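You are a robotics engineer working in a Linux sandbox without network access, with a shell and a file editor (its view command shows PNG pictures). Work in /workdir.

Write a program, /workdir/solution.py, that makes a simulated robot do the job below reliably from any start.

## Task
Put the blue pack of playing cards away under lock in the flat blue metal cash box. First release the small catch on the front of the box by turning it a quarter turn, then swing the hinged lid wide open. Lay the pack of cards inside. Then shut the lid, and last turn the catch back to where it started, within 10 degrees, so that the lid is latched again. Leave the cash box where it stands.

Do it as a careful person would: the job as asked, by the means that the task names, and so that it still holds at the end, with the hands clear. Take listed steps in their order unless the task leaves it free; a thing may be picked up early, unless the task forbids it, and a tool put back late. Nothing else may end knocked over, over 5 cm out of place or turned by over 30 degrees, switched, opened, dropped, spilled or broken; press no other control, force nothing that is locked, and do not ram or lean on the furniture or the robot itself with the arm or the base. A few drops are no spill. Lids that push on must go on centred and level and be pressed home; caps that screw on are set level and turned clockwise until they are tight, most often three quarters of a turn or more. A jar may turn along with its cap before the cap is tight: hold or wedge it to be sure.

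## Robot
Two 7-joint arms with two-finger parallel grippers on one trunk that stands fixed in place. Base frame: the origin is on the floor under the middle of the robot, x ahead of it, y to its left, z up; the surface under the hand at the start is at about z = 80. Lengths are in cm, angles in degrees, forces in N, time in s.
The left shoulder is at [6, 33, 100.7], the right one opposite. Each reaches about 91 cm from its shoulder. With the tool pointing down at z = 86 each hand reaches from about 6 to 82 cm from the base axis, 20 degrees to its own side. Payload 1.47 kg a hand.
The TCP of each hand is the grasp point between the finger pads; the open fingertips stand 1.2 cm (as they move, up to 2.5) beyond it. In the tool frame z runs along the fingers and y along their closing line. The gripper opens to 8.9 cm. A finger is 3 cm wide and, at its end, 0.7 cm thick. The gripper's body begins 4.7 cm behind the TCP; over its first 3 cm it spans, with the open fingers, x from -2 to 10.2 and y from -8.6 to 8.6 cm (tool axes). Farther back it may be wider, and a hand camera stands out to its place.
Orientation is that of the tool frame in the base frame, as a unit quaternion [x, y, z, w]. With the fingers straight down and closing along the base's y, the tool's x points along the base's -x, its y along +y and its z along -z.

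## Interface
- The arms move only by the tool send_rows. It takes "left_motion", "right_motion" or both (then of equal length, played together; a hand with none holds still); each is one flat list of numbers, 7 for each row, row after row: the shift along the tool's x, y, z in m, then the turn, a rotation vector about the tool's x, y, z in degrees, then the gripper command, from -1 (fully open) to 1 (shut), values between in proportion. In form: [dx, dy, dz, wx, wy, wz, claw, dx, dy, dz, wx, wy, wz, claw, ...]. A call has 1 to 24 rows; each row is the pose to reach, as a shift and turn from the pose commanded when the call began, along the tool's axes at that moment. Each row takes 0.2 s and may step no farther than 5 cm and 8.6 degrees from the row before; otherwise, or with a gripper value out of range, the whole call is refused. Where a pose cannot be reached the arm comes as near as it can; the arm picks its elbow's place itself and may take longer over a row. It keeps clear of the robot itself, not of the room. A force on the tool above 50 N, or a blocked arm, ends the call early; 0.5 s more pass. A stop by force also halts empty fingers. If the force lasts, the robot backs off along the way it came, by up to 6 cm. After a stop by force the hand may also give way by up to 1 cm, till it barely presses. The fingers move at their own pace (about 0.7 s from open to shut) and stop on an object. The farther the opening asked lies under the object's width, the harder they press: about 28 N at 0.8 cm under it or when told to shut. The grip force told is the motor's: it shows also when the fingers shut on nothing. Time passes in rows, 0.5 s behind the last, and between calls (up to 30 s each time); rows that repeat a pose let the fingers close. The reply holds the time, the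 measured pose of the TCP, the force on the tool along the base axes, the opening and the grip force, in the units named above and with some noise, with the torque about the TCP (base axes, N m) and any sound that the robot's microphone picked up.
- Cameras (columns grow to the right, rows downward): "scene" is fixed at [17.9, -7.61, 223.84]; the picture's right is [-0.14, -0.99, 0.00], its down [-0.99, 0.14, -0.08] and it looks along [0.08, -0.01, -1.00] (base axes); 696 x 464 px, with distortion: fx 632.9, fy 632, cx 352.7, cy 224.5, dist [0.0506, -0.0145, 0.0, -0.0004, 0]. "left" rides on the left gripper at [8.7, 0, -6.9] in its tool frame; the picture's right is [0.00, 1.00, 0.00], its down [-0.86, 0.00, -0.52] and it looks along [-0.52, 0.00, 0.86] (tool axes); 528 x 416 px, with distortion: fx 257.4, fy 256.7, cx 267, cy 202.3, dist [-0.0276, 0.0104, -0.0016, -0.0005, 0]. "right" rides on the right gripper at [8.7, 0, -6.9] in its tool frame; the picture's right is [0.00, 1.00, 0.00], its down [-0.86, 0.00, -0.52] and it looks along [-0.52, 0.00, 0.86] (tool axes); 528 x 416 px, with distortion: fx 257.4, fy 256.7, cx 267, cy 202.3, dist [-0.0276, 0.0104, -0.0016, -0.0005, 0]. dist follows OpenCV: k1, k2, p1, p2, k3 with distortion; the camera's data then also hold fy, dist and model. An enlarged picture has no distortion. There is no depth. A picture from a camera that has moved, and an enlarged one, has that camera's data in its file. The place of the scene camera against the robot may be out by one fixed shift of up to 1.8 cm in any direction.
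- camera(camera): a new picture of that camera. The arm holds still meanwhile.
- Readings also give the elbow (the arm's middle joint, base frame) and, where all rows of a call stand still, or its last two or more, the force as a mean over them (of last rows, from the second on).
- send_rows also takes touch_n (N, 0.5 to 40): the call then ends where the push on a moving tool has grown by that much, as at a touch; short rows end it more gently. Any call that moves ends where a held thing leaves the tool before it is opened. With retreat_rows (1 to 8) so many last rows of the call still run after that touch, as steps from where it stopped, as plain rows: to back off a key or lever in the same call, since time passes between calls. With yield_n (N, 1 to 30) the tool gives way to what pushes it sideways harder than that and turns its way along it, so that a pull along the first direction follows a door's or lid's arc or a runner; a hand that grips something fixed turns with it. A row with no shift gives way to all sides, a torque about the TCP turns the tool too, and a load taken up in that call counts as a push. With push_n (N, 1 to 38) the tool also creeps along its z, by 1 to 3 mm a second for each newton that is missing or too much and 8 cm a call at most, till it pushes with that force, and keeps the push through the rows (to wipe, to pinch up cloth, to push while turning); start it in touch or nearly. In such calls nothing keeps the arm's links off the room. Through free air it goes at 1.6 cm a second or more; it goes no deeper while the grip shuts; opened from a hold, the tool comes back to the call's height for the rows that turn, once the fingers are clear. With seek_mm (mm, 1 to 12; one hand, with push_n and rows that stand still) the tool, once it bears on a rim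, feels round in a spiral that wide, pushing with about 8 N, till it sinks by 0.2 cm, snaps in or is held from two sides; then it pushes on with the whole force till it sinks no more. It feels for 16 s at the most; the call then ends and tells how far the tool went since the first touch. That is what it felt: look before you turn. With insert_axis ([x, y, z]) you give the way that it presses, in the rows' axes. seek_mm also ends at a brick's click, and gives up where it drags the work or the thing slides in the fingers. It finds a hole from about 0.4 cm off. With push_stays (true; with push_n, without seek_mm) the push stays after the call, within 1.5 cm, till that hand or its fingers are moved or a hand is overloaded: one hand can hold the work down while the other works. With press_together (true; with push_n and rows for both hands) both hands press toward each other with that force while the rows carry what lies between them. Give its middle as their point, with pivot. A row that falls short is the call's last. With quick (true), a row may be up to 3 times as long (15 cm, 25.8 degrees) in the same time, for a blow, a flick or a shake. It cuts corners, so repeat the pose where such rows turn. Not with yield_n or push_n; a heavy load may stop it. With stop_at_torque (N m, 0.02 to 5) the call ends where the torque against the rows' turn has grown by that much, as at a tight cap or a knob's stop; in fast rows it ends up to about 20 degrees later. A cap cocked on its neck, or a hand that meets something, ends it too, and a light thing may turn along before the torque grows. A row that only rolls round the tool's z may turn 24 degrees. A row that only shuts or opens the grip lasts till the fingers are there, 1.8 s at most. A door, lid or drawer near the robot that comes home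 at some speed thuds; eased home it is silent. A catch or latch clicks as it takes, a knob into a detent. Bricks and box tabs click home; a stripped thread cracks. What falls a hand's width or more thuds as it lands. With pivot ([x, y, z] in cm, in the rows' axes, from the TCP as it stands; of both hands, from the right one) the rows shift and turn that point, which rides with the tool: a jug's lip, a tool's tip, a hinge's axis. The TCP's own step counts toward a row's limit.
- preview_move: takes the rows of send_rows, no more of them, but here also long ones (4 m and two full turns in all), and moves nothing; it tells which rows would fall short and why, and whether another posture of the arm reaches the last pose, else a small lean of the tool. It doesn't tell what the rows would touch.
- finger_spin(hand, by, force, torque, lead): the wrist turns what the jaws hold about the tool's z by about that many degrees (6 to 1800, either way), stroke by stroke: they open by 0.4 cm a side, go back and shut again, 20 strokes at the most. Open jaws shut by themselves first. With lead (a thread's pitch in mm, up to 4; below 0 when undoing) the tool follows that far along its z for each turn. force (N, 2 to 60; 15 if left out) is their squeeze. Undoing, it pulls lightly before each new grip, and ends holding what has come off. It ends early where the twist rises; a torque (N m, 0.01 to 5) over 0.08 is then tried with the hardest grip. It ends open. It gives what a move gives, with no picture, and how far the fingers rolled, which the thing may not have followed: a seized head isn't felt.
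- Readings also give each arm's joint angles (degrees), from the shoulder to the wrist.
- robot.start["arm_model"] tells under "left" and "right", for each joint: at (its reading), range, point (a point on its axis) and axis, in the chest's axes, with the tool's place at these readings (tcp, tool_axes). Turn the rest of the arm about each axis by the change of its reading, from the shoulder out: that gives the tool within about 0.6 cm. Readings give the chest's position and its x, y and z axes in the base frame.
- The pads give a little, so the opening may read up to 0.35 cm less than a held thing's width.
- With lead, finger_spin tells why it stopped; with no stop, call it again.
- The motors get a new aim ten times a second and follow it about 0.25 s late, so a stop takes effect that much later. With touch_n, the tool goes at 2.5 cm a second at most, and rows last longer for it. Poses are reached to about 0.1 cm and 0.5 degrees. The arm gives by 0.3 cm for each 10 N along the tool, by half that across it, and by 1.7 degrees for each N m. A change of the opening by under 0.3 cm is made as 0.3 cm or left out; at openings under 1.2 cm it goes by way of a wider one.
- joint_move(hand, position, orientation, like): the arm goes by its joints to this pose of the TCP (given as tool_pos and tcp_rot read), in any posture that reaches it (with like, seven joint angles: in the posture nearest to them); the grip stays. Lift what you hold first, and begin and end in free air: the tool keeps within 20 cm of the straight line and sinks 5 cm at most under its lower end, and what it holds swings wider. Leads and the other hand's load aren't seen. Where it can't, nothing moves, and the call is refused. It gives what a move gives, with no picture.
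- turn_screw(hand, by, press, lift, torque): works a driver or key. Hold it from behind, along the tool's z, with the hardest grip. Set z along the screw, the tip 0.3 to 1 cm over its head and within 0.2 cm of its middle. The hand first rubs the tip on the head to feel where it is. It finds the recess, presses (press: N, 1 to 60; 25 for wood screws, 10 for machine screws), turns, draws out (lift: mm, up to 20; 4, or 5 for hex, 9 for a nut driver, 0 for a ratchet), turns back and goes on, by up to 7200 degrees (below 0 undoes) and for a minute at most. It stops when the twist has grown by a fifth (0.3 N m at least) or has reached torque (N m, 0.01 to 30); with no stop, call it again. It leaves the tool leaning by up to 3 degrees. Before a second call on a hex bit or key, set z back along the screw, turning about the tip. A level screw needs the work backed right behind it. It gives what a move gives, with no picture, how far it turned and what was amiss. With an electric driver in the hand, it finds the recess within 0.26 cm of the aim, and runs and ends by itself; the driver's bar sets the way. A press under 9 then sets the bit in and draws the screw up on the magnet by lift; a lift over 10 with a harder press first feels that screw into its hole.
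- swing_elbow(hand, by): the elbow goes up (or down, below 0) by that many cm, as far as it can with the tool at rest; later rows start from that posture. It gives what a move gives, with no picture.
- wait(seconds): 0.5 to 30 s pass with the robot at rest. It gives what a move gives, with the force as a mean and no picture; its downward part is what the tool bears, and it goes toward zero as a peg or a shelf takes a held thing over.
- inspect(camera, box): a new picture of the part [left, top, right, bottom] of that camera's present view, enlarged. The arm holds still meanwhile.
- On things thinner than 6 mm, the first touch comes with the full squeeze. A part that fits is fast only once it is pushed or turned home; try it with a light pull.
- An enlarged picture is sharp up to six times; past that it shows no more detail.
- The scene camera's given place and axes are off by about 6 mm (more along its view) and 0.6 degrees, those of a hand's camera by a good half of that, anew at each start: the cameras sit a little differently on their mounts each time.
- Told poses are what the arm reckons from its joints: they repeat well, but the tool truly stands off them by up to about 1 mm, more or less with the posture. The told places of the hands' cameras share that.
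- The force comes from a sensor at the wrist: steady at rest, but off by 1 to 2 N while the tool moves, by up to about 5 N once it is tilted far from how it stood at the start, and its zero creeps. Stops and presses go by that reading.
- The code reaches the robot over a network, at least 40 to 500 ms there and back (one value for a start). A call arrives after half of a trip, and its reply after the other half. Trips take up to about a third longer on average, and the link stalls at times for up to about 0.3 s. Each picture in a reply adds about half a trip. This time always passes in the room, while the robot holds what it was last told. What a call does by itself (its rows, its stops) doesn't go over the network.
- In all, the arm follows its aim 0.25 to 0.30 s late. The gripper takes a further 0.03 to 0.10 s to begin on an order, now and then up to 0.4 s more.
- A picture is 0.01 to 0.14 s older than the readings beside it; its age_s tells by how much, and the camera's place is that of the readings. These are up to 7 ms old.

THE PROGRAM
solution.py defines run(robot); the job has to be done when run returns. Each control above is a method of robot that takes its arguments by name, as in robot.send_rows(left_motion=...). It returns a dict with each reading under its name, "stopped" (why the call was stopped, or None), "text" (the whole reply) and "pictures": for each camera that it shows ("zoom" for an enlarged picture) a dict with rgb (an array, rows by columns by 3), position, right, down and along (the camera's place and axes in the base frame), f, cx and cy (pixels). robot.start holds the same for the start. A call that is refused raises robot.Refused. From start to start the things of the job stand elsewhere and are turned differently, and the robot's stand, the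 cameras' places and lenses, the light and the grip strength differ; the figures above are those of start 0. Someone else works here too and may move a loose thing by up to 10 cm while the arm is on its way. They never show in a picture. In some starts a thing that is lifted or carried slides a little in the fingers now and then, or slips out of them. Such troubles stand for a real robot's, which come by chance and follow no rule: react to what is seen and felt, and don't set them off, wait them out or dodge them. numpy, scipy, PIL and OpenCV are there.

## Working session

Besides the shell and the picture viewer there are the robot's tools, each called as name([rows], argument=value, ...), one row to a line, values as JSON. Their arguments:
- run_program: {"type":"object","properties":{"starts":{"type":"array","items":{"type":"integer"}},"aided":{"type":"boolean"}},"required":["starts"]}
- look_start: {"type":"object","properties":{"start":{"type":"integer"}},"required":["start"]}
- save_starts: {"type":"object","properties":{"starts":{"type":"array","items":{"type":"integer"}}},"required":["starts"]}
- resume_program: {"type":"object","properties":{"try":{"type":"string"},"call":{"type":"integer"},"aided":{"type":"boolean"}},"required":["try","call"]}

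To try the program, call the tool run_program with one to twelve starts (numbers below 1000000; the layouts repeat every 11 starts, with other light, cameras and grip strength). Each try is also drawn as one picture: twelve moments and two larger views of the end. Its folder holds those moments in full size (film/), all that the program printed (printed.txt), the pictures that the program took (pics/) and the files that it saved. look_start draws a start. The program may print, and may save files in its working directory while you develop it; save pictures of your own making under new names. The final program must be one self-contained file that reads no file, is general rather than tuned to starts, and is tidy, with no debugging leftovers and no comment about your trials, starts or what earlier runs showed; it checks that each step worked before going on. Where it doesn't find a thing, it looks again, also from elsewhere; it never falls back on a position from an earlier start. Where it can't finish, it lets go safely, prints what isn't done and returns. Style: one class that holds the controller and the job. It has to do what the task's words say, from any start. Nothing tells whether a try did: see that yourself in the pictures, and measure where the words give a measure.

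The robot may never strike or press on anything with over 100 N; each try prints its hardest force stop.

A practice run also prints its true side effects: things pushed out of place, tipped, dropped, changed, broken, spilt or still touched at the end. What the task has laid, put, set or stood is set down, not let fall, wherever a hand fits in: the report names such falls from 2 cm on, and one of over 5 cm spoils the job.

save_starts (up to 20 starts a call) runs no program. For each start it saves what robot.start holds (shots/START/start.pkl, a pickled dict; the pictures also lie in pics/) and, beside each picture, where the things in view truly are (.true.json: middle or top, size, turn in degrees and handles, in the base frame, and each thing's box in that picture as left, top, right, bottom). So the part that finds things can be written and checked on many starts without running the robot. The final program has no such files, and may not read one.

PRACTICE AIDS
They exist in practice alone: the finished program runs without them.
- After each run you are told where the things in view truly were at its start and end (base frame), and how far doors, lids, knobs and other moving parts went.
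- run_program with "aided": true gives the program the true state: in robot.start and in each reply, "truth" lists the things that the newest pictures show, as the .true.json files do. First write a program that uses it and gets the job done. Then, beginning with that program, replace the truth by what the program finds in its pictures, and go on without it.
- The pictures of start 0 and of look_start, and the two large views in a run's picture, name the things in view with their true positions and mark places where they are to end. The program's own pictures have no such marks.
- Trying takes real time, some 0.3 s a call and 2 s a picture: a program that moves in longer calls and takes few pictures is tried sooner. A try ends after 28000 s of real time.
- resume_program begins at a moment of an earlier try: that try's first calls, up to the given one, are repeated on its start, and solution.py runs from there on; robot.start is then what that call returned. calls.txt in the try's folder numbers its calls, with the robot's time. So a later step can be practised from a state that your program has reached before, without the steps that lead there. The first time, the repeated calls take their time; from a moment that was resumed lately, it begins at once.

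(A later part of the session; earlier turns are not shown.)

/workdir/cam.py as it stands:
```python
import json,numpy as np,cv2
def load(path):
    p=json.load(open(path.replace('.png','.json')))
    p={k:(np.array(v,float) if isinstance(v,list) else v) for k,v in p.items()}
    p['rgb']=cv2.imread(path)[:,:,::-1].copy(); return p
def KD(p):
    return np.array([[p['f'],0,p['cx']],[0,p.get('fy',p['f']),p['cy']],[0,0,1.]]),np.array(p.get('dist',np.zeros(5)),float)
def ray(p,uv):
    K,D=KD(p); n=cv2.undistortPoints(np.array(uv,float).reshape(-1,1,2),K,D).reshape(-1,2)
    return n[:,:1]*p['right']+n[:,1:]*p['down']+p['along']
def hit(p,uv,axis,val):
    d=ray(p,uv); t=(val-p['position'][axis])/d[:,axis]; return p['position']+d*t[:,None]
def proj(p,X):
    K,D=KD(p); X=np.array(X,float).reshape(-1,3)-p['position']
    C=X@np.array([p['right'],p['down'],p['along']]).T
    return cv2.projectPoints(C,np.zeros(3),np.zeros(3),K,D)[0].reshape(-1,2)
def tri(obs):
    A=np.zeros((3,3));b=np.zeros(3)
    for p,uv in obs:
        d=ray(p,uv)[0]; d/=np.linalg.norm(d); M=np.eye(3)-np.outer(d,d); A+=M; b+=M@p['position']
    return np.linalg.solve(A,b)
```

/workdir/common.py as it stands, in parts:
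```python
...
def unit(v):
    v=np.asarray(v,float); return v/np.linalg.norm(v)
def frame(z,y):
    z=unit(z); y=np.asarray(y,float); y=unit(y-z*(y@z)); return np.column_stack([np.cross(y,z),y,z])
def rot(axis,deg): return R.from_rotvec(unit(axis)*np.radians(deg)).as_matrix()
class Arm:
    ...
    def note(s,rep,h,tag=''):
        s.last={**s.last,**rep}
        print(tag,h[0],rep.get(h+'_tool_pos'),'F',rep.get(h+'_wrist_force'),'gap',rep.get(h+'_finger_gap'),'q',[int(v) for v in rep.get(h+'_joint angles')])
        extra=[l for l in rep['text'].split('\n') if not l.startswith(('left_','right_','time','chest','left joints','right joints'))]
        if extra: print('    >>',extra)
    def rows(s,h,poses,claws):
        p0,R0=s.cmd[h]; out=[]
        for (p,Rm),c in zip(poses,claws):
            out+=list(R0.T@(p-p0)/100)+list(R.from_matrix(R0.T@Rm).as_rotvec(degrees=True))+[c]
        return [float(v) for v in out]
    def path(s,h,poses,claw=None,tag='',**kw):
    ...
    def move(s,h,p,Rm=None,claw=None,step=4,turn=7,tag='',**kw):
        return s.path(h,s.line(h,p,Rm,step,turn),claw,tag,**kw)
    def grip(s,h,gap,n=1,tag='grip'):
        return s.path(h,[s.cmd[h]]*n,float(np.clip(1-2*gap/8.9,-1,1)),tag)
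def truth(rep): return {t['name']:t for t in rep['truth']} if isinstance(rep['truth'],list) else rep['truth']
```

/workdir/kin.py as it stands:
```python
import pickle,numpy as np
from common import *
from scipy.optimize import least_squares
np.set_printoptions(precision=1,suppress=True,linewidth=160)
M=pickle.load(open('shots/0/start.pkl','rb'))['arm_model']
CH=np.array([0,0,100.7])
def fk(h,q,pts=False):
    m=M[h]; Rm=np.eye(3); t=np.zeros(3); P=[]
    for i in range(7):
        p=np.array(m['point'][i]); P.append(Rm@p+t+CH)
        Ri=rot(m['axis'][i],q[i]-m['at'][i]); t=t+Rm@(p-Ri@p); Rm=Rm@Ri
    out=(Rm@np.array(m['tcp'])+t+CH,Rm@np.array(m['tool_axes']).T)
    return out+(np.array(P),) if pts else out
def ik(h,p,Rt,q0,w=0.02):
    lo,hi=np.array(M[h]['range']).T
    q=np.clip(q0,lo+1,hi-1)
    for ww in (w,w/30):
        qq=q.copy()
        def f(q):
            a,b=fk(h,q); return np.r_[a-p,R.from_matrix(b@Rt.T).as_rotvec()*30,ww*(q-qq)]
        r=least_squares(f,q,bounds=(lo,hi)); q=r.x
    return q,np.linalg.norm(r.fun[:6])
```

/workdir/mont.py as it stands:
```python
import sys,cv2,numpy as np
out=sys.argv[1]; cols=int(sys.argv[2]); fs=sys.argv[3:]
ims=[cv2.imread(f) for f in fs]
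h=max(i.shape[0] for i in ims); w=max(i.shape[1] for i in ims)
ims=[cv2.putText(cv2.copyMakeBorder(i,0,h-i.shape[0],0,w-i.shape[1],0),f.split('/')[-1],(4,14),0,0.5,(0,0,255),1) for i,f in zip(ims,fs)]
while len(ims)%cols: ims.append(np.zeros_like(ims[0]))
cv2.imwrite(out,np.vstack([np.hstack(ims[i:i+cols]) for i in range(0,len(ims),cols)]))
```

resume_program(try="004_start9", call=58, aided=true)

```text
start 9: the program ran to its end; ended at 132 s after 24 calls; force stops 0; side effects: cash box lid is still touched; picture: runs/007_start9/film.png
truly, at the start (base frame, cm): cash box catch middle [31.5, -2.7, 83.3], turned to 0.0 degrees (shut 0.0, open 90.0); cash box lid middle [39.6, -2.9, 87.5], turned to -0.0 degrees (shut 0.0, open 105.0); pack of cards middle [46.0, -22.1, 80.9], turned -161.0 degrees; cash box middle [40.3, -2.9, 82.6], turned -90.0 degrees; box lid middle [64.0, -25.0, 89.7], turned 90.0 degrees
truly, at the end (base frame, cm): cash box catch middle [31.5, -2.5, 82.8], turned to 90.0 degrees (shut 0.0, open 90.0); cash box lid middle [39.6, -2.9, 87.5], turned to -0.0 degrees (shut 0.0, open 105.0); pack of cards middle [46.0, -22.1, 80.9], turned -161.0 degrees; cash box middle [40.3, -2.9, 82.6], turned -90.0 degrees; gift box middle [64.0, -25.0, 84.8], turned 90.0 degrees; box lid middle [64.0, -25.0, 89.7], turned 90.0 degrees; ball of jute twine middle [47.0, 37.0, 83.7], turned 90.0 degrees; toy car middle [63.0, 25.1, 83.1], turned 90.0 degrees; right stock cupboard door middle [32.7, -14.9, 44.1], turned to 0.0 degrees (shut 0.0, open 108.0)
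truly, parts that move: cash box catch turns from 0 (shut) to 90 (open) degrees: 0 at the start, 0 to 90 on the way, 90 at the end; cash box lid turns from 0 (shut) to 105 (open) degrees: -0 at the start, -0 to -0 on the way, -0 at the end; right stock cupboard door turns from 0 (shut) to 108 (open) degrees: 0 at the start, 0 to 0 on the way, 0 at the end
[31.5, -2.5, 82.8]), 'x lid': (-0.0, [39.6, -2.9, 87.5]), 'h box': (None, [40.3, -2.9, 82.6])}
gap1.3 l [28.71, -2.74, 85.07] F [-1.0, 0.3, 1.2] gap 1.2 q [49, 35, 42, 142, -103, 111, 76]
   grip 0.0 [0.12, -0.11, -0.02]
      truth {'catch': (90.0, [31.5, -2.5, 82.8]), 'x lid': (-0.0, [39.6, -2.9, 87.5]), 'h box': (None, [40.3, -2.9, 82.6])}
gap1.7 l [28.73, -2.71, 85.27] F [-0.2, 0.1, 0.5] gap 1.64 q [49, 35, 43, 142, -102, 110, 76]
   grip 0.1 [0.12, -0.12, 0.01]
      truth {'catch': (90.0, [31.5, -2.5, 82.8]), 'x lid': (0.0, [39.6, -2.9, 87.5]), 'h box': (None, [40.3, -2.9, 82.6])}
gap2.1 l [28.71, -2.73, 85.46] F [0.2, 0.3, -0.1] gap 2.0 q [49, 34, 43, 143, -102, 110, 75]
   grip 0.0 [0.12, -0.11, -0.04]
      truth {'catch': (90.0, [31.5, -2.5, 82.8]), 'x lid': (0.0, [39.6, -2.9, 87.5]), 'h box': (None, [40.3, -2.9, 82.6])}
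gap2.6 l [28.64, -2.73, 85.73] F [-2.5, 1.0, 1.1] gap 2.68 q [49, 34, 43, 143, -102, 110, 75]
   grip 0.0 [0.14, -0.12, -0.04]
      truth {'catch': (90.0, [31.5, -2.5, 82.8]), 'x lid': (-0.0, [39.6, -2.9, 87.5]), 'h box': (None, [40.3, -2.9, 82.6])}
gap3.0 l [28.65, -2.73, 85.93] F [-2.8, 0.5, 0.4] gap 3.08 q [49, 33, 43, 143, -102, 110, 75]
   grip 0.0 [0.14, -0.11, 0.0]
      truth {'catch': (90.0, [31.5, -2.5, 82.8]), 'x lid': (-0.0, [39.6, -2.9, 87.5]), 'h box': (None, [40.3, -2.9, 82.6])}
gap3.6 l [28.67, -2.74, 86.18] F [-2.3, 0.6, 1.5] gap 3.68 q [49, 33, 43, 143, -102, 110, 75]
   grip 0.1 [0.11, -0.1, -0.06]
      truth {'catch': (90.0, [31.5, -2.5, 82.8]), 'x lid': (-0.0, [39.6, -2.9, 87.5]), 'h box': (None, [40.3, -2.9, 82.6])}
gap4.2 l [28.76, -2.75, 86.56] F [-0.8, -0.2, 2.7] gap 4.16 q [48, 32, 44, 143, -102, 109, 74]
   grip 0.1 [0.13, -0.12, -0.03]
      truth {'catch': (90.0, [31.5, -2.5, 82.8]), 'x lid': (-0.0, [39.6, -2.9, 87.5]), 'h box': (None, [40.3, -2.9, 82.6])}
gap3.0 l [28.8, -2.69, 86.04] F [-0.4, 1.9, 2.9] gap 2.88 q [49, 33, 43, 143, -102, 110, 75]
      truth {'catch': (90.0, [31.5, -2.5, 82.8]), 'x lid': (-0.0, [39.6, -2.9, 87.5]), 'h box': (None, [40.3, -2.9, 82.6])}
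gap2.0 l [28.81, -2.71, 86.02] F [-1.8, 3.4, 15.3] gap 2.32 q [49, 34, 42, 142, -102, 111, 75]
      truth {'catch': (90.0, [31.5, -2.5, 82.8]), 'x lid': (-0.0, [39.6, -2.9, 87.5]), 'h box': (None, [40.3, -2.9, 82.6])}
gap1.0 l [28.81, -2.75, 86.29] F [-4.2, 8.1, 30.9] gap 1.64 q [50, 34, 42, 142, -102, 112, 75]
      truth {'catch': (90.0, [31.5, -2.5, 82.8]), 'x lid': (-0.0, [39.6, -2.9, 87.5]), 'h box': (None, [40.3, -2.9, 82.6])}
```

```bash
cd /workdir; head -4 runs/007_start9/printed.txt | cut -c1-170;  python3 -c "
import glob,cv2,numpy as np
fs=sorted(glob.glob('runs/007_start9/pics/*left.png'))[-11:]
ims=[cv2.resize(cv2.imread(f)[170:350,190:360],None,fx=2,fy=2,interpolation=cv2.INTER_CUBIC) for f in fs]
ims=[np.clip((i/255.)**0.6*255,0,255).astype('uint8') for i in ims]
cv2.imwrite('tmp/m.png',np.vstack([np.hstack(ims[:4]),np.hstack([ims[4],ims[5],ims[7],ims[10]])]))
"
```

```text
 l [24.99, -2.72, 84.98] F [-1.1, 0.0, 0.0] gap 0.0 q [53, 37, 45, 141, -97, 114, 77]
 l [26.53, -2.72, 84.99] F [-0.2, 0.4, -0.2] gap 0.0 q [52, 37, 44, 142, -99, 113, 77]
 l [28.78, -2.7, 84.98] F [0.0, 0.4, -0.1] gap 0.0 q [49, 35, 42, 142, -103, 111, 76]
      truth {'catch': (90.0, [31.5, -2.5, 82.8]), 'x lid': (-0.0, [39.6, -2.9, 87.5]), 'h box': (None, [40.3, -2.9, 82.6])}
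```

View /workdir/tmp/m.png

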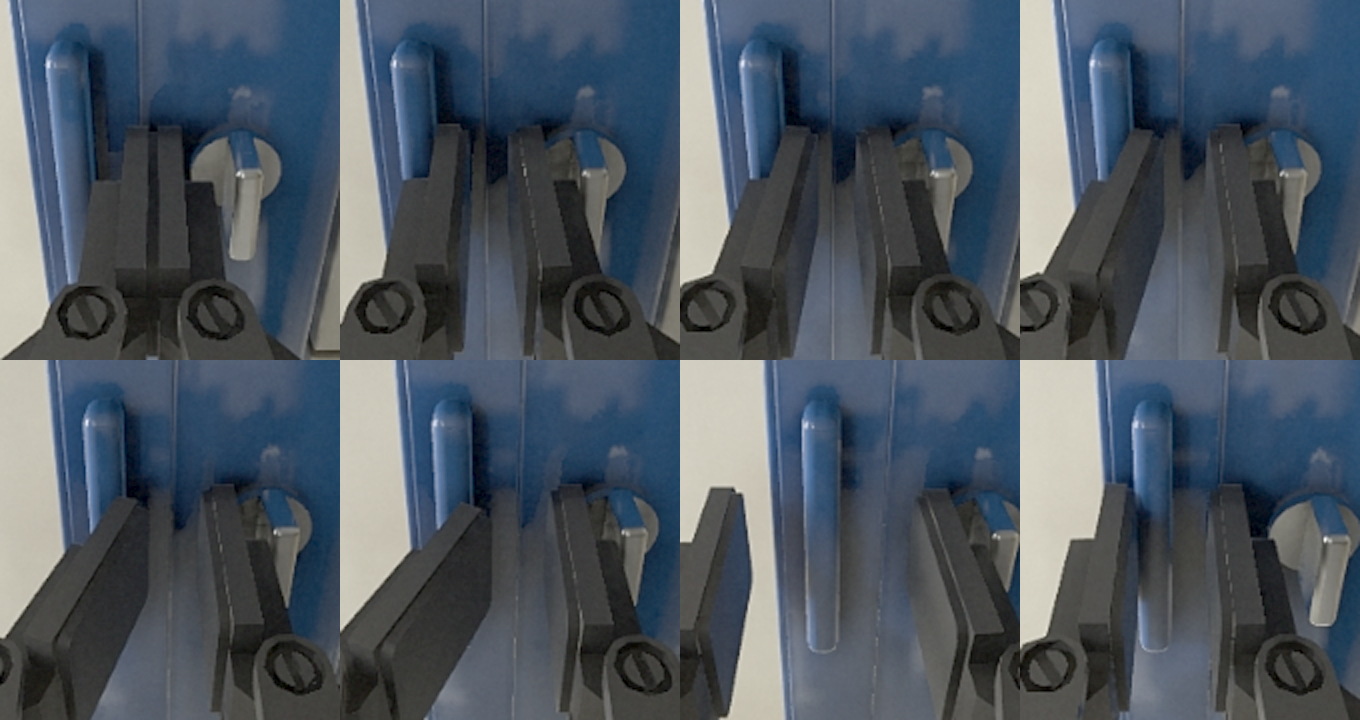

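```bash
cd /workdir; sed -n 52,58p runs/004_start9/calls.txt; cat > ex5.py <<'EOF'
def show(rep):
    T=truth(rep)
    print('      truth',{k[-5:]:(v.get('now'),v['centre']) for k,v in T.items() if 'cash' in k})
def run(robot):
    a=Arm(robot)
    c=np.array([31.6,-2.9,82.9]); piv=np.array([48.6,-2.9,85.3])
    h='right'
    Rm=rot([0,1,0],-8)@frame([0,0,-1],[0,1,0])
    g=np.array([31.35,-2.9,86.0])-Rm@[-1.5,0,1.85]
    a.move(h,g+[0,0,15],Rm)
    a.move(h,g+[0,0,3],Rm)
    a.move(h,g,Rm,step=0.3,touch_n=3)
    a.grip(h,0,2)
    show(robot.camera(camera=h)); robot.camera(camera='scene')
    at=lambda an:(piv+rot([0,1,0],an)@(g-piv),rot([0,1,0],an)@Rm)
    prev=0
    for an in (1,2,3,4,6,9,13,18,24):
        r=a.path(h,[at((an+prev)/2),at(an),at(an),at(an),at(an)],tag=f'lid{an}'); prev=an
        print('   left F',r['left_wrist_force'],r['left_finger_gap'],'T',r['right_torque'])
        show(robot.camera(camera=h))
        if r['stopped']: break
    a.grip(h,8.9,2)
    a.note(robot.wait(seconds=2),h,'wait')
    show(robot.camera(camera=h)); robot.camera(camera='scene'); robot.camera(camera='left')
EOF
cat common.py ex5.py > solution.py
```

```text
52 88.7 s send_rows
53 89.3 s camera
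54 91.4 s send_rows
55 93.3 s send_rows
56 93.9 s camera
57 95.8 s send_rows
58 97.1 s send_rows
```

resume_program(try="004_start9", call=56, aided=true)

```text
start 9: the program ran to its end; ended at 139 s after 29 calls; force stops 0; side effects: cash box catch is still touched; picture: runs/008_start9/film.png
truly, at the start (base frame, cm): cash box catch middle [31.5, -2.7, 83.3], turned to 0.0 degrees (shut 0.0, open 90.0); cash box lid middle [39.6, -2.9, 87.5], turned to -0.0 degrees (shut 0.0, open 105.0); pack of cards middle [46.0, -22.1, 80.9], turned -161.0 degrees; cash box middle [40.3, -2.9, 82.6], turned -90.0 degrees; box lid middle [64.0, -25.0, 89.7], turned 90.0 degrees
truly, at the end (base frame, cm): cash box catch middle [31.4, -2.5, 82.8], turned to 90.0 degrees (shut 0.0, open 90.0); cash box lid middle [39.7, -2.9, 87.8], turned to 2.4 degrees (shut 0.0, open 105.0); pack of cards middle [46.0, -22.1, 80.9], turned -161.0 degrees; cash box middle [40.3, -2.9, 82.6], turned -90.0 degrees; box lid middle [64.0, -25.0, 89.7], turned 90.0 degrees; gift box middle [64.0, -25.0, 84.8], turned 90.0 degrees; right stock cupboard door middle [32.7, -14.9, 44.1], turned to 0.0 degrees (shut 0.0, open 108.0); toy car middle [63.0, 25.1, 83.1], turned 90.0 degrees; ball of jute twine middle [47.0, 37.0, 83.7], turned 90.0 degrees
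truly, parts that move: cash box catch turns from 0 (shut) to 90 (open) degrees: 0 at the start, 0 to 90 on the way, 90 at the end; cash box lid turns from 0 (shut) to 105 (open) degrees: -0 at the start, -0 to 23.5 on the way, 2.4 at the end; left stock cupboard door turns from 0 (shut) to 108 (open) degrees: 0 at the start, 0 to 0 on the way, 0 at the end; right stock cupboard door turns from 0 (shut) to 108 (open) degrees: 0 at the start, 0 to 0 on the way, 0 at the end
h box': (None, [40.3, -2.9, 82.6])}
lid2 r [29.72, -2.86, 88.44] F [-3.2, -1.7, 0.3] gap 7.0 q [65, -12, -11, 145, -10, 43, -118]
   left F [1.2, -0.8, 3.1] 0.6 T [0.09, -0.03, -0.07]
      truth {'catch': (90.0, [31.5, -2.5, 82.8]), 'x lid': (2.3, [39.8, -2.9, 87.8]), 'h box': (None, [40.3, -2.9, 82.6])}
lid3 r [29.74, -2.84, 88.61] F [-0.8, -0.8, -2.1] gap 7.0 q [65, -12, -12, 144, -9, 44, -119]
   left F [1.0, -1.1, 3.2] 0.6 T [-0.07, -0.01, -0.17]
      truth {'catch': (90.0, [31.5, -2.5, 82.8]), 'x lid': (2.7, [39.8, -2.9, 87.9]), 'h box': (None, [40.3, -2.9, 82.6])}
lid4 r [29.8, -2.86, 88.91] F [1.2, 2.9, -3.0] gap 7.0 q [65, -12, -12, 143, -8, 45, -121]
   left F [0.7, -1.0, 3.3] 0.6 T [0.07, 0.0, 0.06]
      truth {'catch': (90.0, [31.5, -2.5, 82.8]), 'x lid': (3.7, [39.8, -2.9, 88.0]), 'h box': (None, [40.3, -2.9, 82.6])}
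lid6 r [29.92, -2.85, 89.56] F [1.2, -0.1, -3.2] gap 7.0 q [66, -11, -13, 142, -5, 48, -123]
   left F [0.6, -0.6, 3.4] 0.6 T [0.42, 0.03, 0.15]
      truth {'catch': (90.0, [31.5, -2.5, 82.8]), 'x lid': (5.6, [39.9, -2.9, 88.3]), 'h box': (None, [40.3, -2.9, 82.6])}
lid9 r [30.13, -2.87, 90.48] F [0.7, 0.2, -2.7] gap 7.0 q [66, -11, -14, 139, -2, 52, -126]
   left F [0.5, -1.1, 3.4] 0.6 T [-0.06, 0.04, 0.03]
      truth {'catch': (90.0, [31.5, -2.5, 82.8]), 'x lid': (8.5, [40.1, -2.9, 88.8]), 'h box': (None, [40.3, -2.9, 82.6])}
lid13 r [30.54, -2.86, 91.75] F [-0.3, -0.3, -2.2] gap 7.0 q [66, -9, -16, 135, 1, 57, -130]
   left F [0.4, -1.1, 3.3] 0.6 T [0.03, -0.03, 0.0]
      truth {'catch': (90.0, [31.5, -2.5, 82.8]), 'x lid': (12.5, [40.3, -2.9, 89.4]), 'h box': (None, [40.3, -2.9, 82.6])}
lid18 r [31.16, -2.86, 93.27] F [-1.3, -0.1, -2.5] gap 7.0 q [65, -7, -18, 129, 5, 64, -135]
   left F [0.2, -1.1, 3.4] 0.6 T [0.04, 0.06, 0.02]
      truth {'catch': (90.0, [31.4, -2.5, 82.8]), 'x lid': (17.4, [40.7, -2.9, 90.1]), 'h box': (None, [40.3, -2.9, 82.6])}
lid24 r [32.11, -2.86, 95.09] F [-2.9, -0.7, -0.8] gap 7.0 q [64, -3, -20, 122, 10, 73, -140]
   left F [0.2, -1.0, 3.2] 0.6 T [0.07, 0.01, -0.05]
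      truth {'catch': (90.0, [31.4, -2.5, 82.8]), 'x lid': (23.5, [41.2, -2.9, 90.9]), 'h box': (None, [40.3, -2.9, 82.6])}
grip r [32.17, -2.87, 95.15] F [-0.3, -0.3, -0.3] gap 8.84 q [64, -3, -20, 122, 10, 73, -140]
wait r [32.17, -2.87, 95.15] F [-0.4, -0.2, -0.1] gap 8.84 q [64, -3, -20, 122, 10, 73, -140]
      truth {'catch': (90.0, [31.4, -2.5, 82.8]), 'x lid': (2.4, [39.7, -2.9, 87.8]), 'h box': (None, [40.3, -2.9, 82.6])}
```

```bash
cd /workdir; head -11 runs/008_start9/printed.txt | cut -c1-170; ls runs/008_start9/pics/*.png | tail -14 | tr '\n' ' '; python3 mont.py tmp/m.png 3 $(ls runs/008_start9/pics/*.png | tail -14 | sed -n '1p;2p;3p;11p;12p;14p')
```

```text
 r [29.59, -2.94, 102.61] F [-0.3, -0.1, -0.2] gap 8.88 q [67, -22, -9, 130, -11, 68, -118]
 r [29.56, -2.9, 90.67] F [-0.2, -0.1, -0.3] gap 8.88 q [65, -15, -10, 144, -13, 46, -115]
 r [29.58, -2.89, 87.66] F [-0.2, -0.2, -0.2] gap 8.88 q [65, -12, -10, 147, -13, 41, -115]
grip r [29.59, -2.88, 87.67] F [-0.2, 3.3, -0.1] gap 7.0 q [65, -12, -10, 147, -13, 40, -115]
      truth {'catch': (90.0, [31.4, -2.6, 82.8]), 'x lid': (-0.0, [39.6, -2.9, 87.5]), 'h box': (None, [40.3, -2.9, 82.6])}
lid1 r [29.59, -2.9, 87.71] F [0.7, 1.6, -5.1] gap 7.0 q [65, -12, -11, 146, -12, 41, -116]
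   left F [-0.2, -1.4, 3.1] 0.6 T [0.18, -0.03, 0.01]
      truth {'catch': (90.0, [31.4, -2.6, 82.8]), 'x lid': (0.1, [39.6, -2.9, 87.5]), 'h box': (None, [40.3, -2.9, 82.6])}
lid2 r [29.72, -2.86, 88.44] F [-3.2, -1.7, 0.3] gap 7.0 q [65, -12, -11, 145, -10, 43, -118]
   left F [1.2, -0.8, 3.1] 0.6 T [0.09, -0.03, -0.07]
      truth {'catch': (90.0, [31.5, -2.5, 82.8]), 'x lid': (2.3, [39.8, -2.9, 87.8]), 'h box': (None, [40.3, -2.9, 82.6])}
runs/008_start9/pics/078_right.png runs/008_start9/pics/080_scene.png runs/008_start9/pics/082_right.png runs/008_start9/pics/084_right.png runs/008_start9/pics/087_right.png runs/008_start9/pics/089_right.png runs/008_start9/pics/092_right.png runs/008_start9/pics/094_right.png runs/008_start9/pics/096_right.png runs/008_start9/pics/099_right.png runs/008_start9/pics/101_right.png runs/008_start9/pics/105_right.png runs/008_start9/pics/106_scene.png runs/008_start9/pics/107_left.png 
```

View /workdir/tmp/m.png

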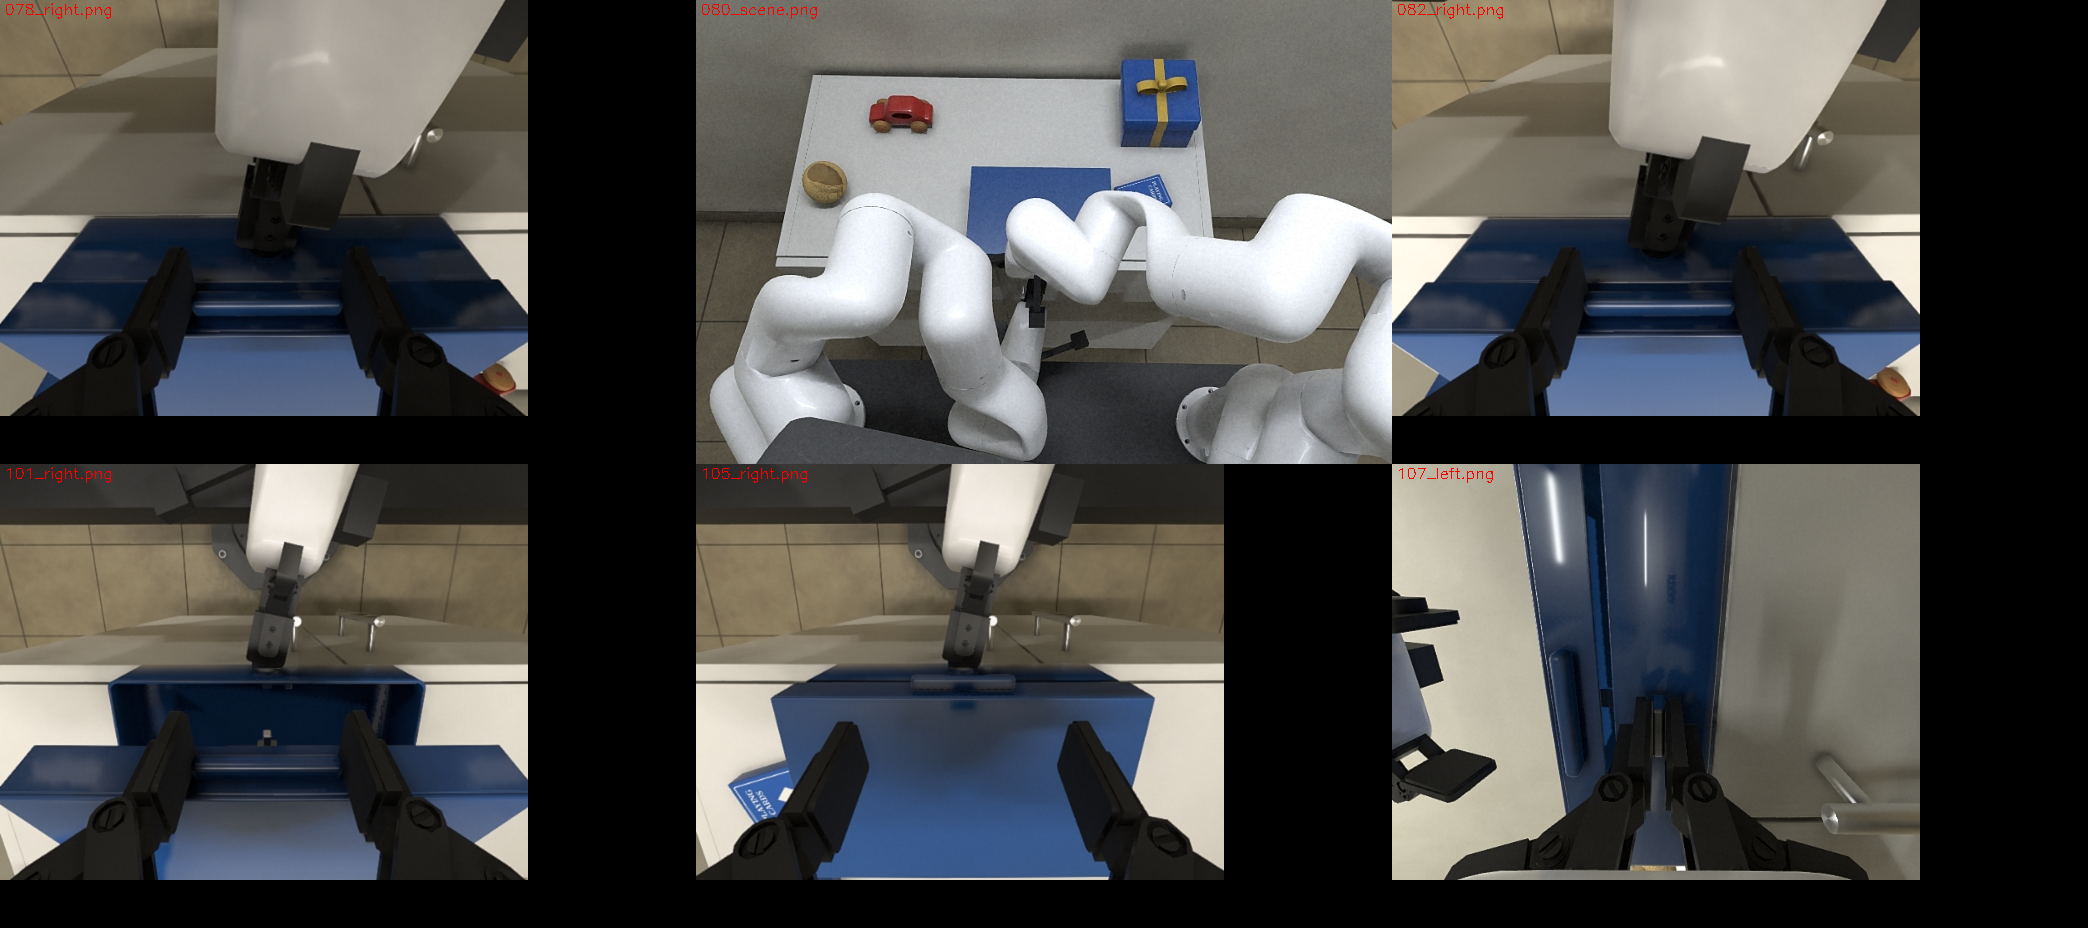

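```bash
cd /workdir
python3 -c "
from common import *
np.set_printoptions(precision=1,suppress=True,linewidth=200)
S=np.array([6,33,100.7])
def marg(fx,yc,psi):
    Rm=rot([0,0,1],-psi)@frame([1,0,0],[0,0,-1])
    piv=np.array([fx+17,yc,85.3]); g=np.array([fx-0.15,yc+2,86.8])-Rm@[-1.5,0,2.5]
    W=g-24.7*Rm[:,2]
    start=np.hypot(*(W-S)[:2])
    Q=rot([0,1,0],104); W2=piv+Q@(W-piv); z=Q@Rm[:,2]; d=W2-S; a=d@z; p=np.linalg.norm(d-a*z)
    return start,np.hypot(a,p-7.6)
print('psi',list(range(10,80,10)))
for fx,yc in((31.6,6.9),(31.6,-2.9),(31.6,10),(36.6,7.9),(36.6,-1),(36.6,-6),(41.6,0.6),(41.6,-6.2),(41.6,8),(46.6,-6),(46.6,6)):
    m=np.array([marg(fx,yc,p) for p in range(10,80,10)])
    print(fx,yc,'start',m[:,0],'end',m[:,1])
"
```

```text
psi [10, 20, 30, 40, 50, 60, 70]
31.6 6.9 start [20.9 16.2 11.9  8.6  8.  10.6 14.8] end [58.3 56.1 53.8 51.4 49.  46.7 44.6]
31.6 -2.9 start [30.7 26.  21.6 17.9 15.6 15.3 17.2] end [61.9 59.  56.1 53.1 50.3 47.6 45.2]
31.6 10 start [17.8 13.1  8.8  5.9  6.9 10.7 15.3] end [57.5 55.5 53.4 51.2 49.  46.8 44.8]
36.6 7.9 start [20.1 15.8 12.4 11.  12.3 15.6 19.8] end [62.3 60.2 58.1 55.8 53.6 51.5 49.5]
36.6 -1 start [29.  24.5 20.6 17.9 16.9 18.1 20.9] end [65.1 62.5 59.8 57.1 54.5 52.  49.8]
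36.6 -6 start [33.9 29.4 25.5 22.4 20.8 21.1 23.1] end [67.2 64.3 61.3 58.4 55.6 52.9 50.6]
41.6 0.6 start [28.4 24.4 21.3 19.6 19.8 21.9 25.3] end [68.7 66.4 63.9 61.4 58.9 56.6 54.5]
41.6 -6.2 start [35.  30.8 27.3 24.9 24.1 25.1 27.6] end [71.3 68.6 65.8 62.9 60.2 57.7 55.4]
41.6 8 start [21.5 17.8 15.4 15.2 17.1 20.6 24.8] end [66.6 64.6 62.6 60.5 58.4 56.3 54.4]
46.6 -6 start [36.3 32.5 29.5 27.8 27.7 29.2 32.1] end [75.4 72.8 70.1 67.4 64.8 62.4 60.2]
46.6 6 start [25.6 22.3 20.5 20.6 22.4 25.6 29.7] end [71.4 69.5 67.4 65.3 63.2 61.2 59.2]
```

```bash
cd /workdir; cat > ex6.py <<'EOF'
def show(rep,tag=''):
    T=truth(rep)
    print('  truth',tag,{k[-5:]:(v.get('now'),v['centre']) for k,v in T.items() if 'cash box ' in k})
def run(robot):
    a=Arm(robot)
    T=truth(robot.start)
    c=np.array(T['cash box catch']['pivot']); ax=-np.array(T['cash box catch']['axis']); 
    piv=np.array(T['cash box lid']['pivot']); ax=unit([piv[0]-c[0],piv[1]-c[1],0])
    B=np.column_stack([ax,np.cross([0,0,1],ax),[0,0,1]]); U,V,W=B.T
    pk=np.array(T['pack of cards']['centre'])
    D=frame([0,0,-1],[0,1,0]); P=lambda u,v,w:c+B@[u,v,w]
    pitch=lambda p:B@rot([0,1,0],p-90)@D
    L,Rr='left','right'
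    a.move(L,[36,28,118],D)
    a.move(Rr,P(4,-2,24),D); robot.camera(camera=Rr)
    a.move(Rr,[pk[0]-4,pk[1],100],D); robot.camera(camera=Rr)
    a.move(Rr,[40,-28,112],D); robot.camera(camera=Rr)
    a.move(L,P(2,2,24),D); robot.camera(camera=L)
    a.move(L,P(-6,0,12),pitch(48)); robot.camera(camera=L)
    Rm=pitch(12); g=P(-0.55,0,0.75)-Rm@[-1.5,0,2.5]
    a.move(L,g-4*U+0.6*W,Rm); robot.camera(camera=L)
    a.grip(L,3); a.move(L,g,step=0.5,touch_n=3); a.path(L,[a.cmd[L]]*2,claw=1,tag='wing')
    wing=lambda an:(c+rot(-U,an)@(g-c),rot(-U,an)@Rm)
    a.path(L,[wing(an) for an in np.linspace(5,90,18)],tag='turned')
    show(robot.camera(camera=L))
    Rr_=pitch(82); gr=P(-0.25,0,3.1)-Rr_@[-1.5,0,1.85]
    a.move(Rr,gr+[0,0,14],Rr_); a.move(Rr,gr+[0,0,5],Rr_); robot.camera(camera=Rr)
    a.move(Rr,gr,step=0.5,touch_n=3); a.grip(Rr,0,2,tag='lipends')
    at=lambda an:(piv+rot(V,an)@(gr-piv),rot(V,an)@Rr_)
    fs=[]
    for an in np.arange(0.3,5,0.3):
        r=robot.send_rows(right_motion=a.rows(Rr,[at(an)]*4,[1]*4)); a.cmd[Rr]=at(an)
        fs.append((r['right_wrist_force'][2],r['left_wrist_force'][2],round(r['right_tool_pos'][2]-gr[2],2)))
        if len(fs)>2 and fs[-1][2]>0.75 and fs[-1][0]>-5: break
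    print('POP',fs)
    a.path(Rr,[at(4),at(5),at(5),at(5)],tag='up'); show(robot.camera(camera=Rr))
    a.path(Rr,[at(4),at(3),at(3),at(3)],tag='down'); a.grip(Rr,8.9,2)
    a.move(Rr,a.cmd[Rr][0]+[0,0,5]); show(robot.camera(camera=Rr),'AJAR')
    a.move(Rr,a.cmd[Rr][0]+[0,0,10]); a.move(Rr,[40,-28,112],D)
    a.grip(L,2.6); a.move(L,a.cmd[L][0]-4*U)
    S=np.array([6,33,100.7]); best=[]
    for psi in range(12,66,2):
        Rl=B@rot([0,0,1],-psi)@frame([1,0,0],[0,0,-1]); gl=P(-0.2,1.8,3.9)-Rl@[-1.5,0,2.5]
        Wp=gl-24.7*Rl[:,2]; st=np.hypot(*(Wp-S)[:2]); Q=rot(V,104); d=piv+Q@(Wp-piv)-S; z=Q@Rl[:,2]; al=d@z
        best.append((min(st-17.5,59.5-np.hypot(al,np.linalg.norm(d-al*z)-7.6),0)-psi*1e-3,psi,Rl,gl))
    _,psi,Rl,gl=max(best,key=lambda t:t[0]); print('PSI',psi,_)
    lid=lambda an,back=0:(piv+rot(V,an)@(gl-back*U-piv),rot(V,an)@Rl)
    a.move(L,*lid(2.4,4),tag='prelip'); robot.camera(camera=L)
    a.move(L,*lid(2.4),step=0.4,touch_n=3); a.path(L,[a.cmd[L]]*2,claw=1,tag='lip')
    a.path(L,[lid(an) for an in np.linspace(4,54,14)],tag='sw54')
    a.path(L,[lid(an) for an in list(np.linspace(58,100,14))+[102,103,104,104,104]],tag='sw104')
    show(robot.camera(camera=L)); a.grip(L,2.6); a.move(L,*lid(104,4)); show(robot.camera(camera=L),'OPEN'); robot.camera(camera='scene')
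    a.move(Rr,P(3,-10,22),D); robot.camera(camera=Rr)
    a.move(Rr,[pk[0]-4,min(pk[1],c[1]-20),104],D); robot.camera(camera=Rr)
    a.move(Rr,[40,-28,112],D)
    a.move(L,*lid(105),step=0.4,touch_n=3); a.path(L,[a.cmd[L]]*2,claw=1,tag='lip2')
    a.path(L,[lid(an) for an in np.linspace(102,54,14)],tag='cl54')
    a.path(L,[lid(an) for an in list(np.linspace(50,6,14))+[4.5,3.5,3,3,3]],tag='cl3')
    fs=[]
    for an in np.arange(2.7,-2,-0.3):
        r=robot.send_rows(left_motion=a.rows(L,[lid(an)]*4,[1]*4)); a.cmd[L]=lid(an)
        fs.append((r['left_wrist_force'][2],round(r['left_tool_pos'][2]-gl[2],2)))
        if 'ound' in r['text'] or 'click' in r['text']: print(r['text'].split('\n')[-2:])
        if fs[-1][1]<0.15 and fs[-1][0]>5: break
    print('HOME',fs)
    a.path(L,[lid(0)]); a.grip(L,2.6); a.move(L,*lid(0,4)); show(robot.camera(camera=L),'SHUT')
    a.move(L,wing(90)[0]-4*U,wing(90)[1]); robot.camera(camera=L)
    a.move(L,*wing(90),step=0.5,touch_n=3); a.path(L,[a.cmd[L]]*2,claw=1,tag='wing')
    a.path(L,[wing(an) for an in np.linspace(85,0,18)],tag='turned')
    a.grip(L,3); a.move(L,g-4*U+0.6*W); show(robot.camera(camera=L),'END')
EOF
cat common.py ex6.py > solution.py
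```

```text
(no output)
```

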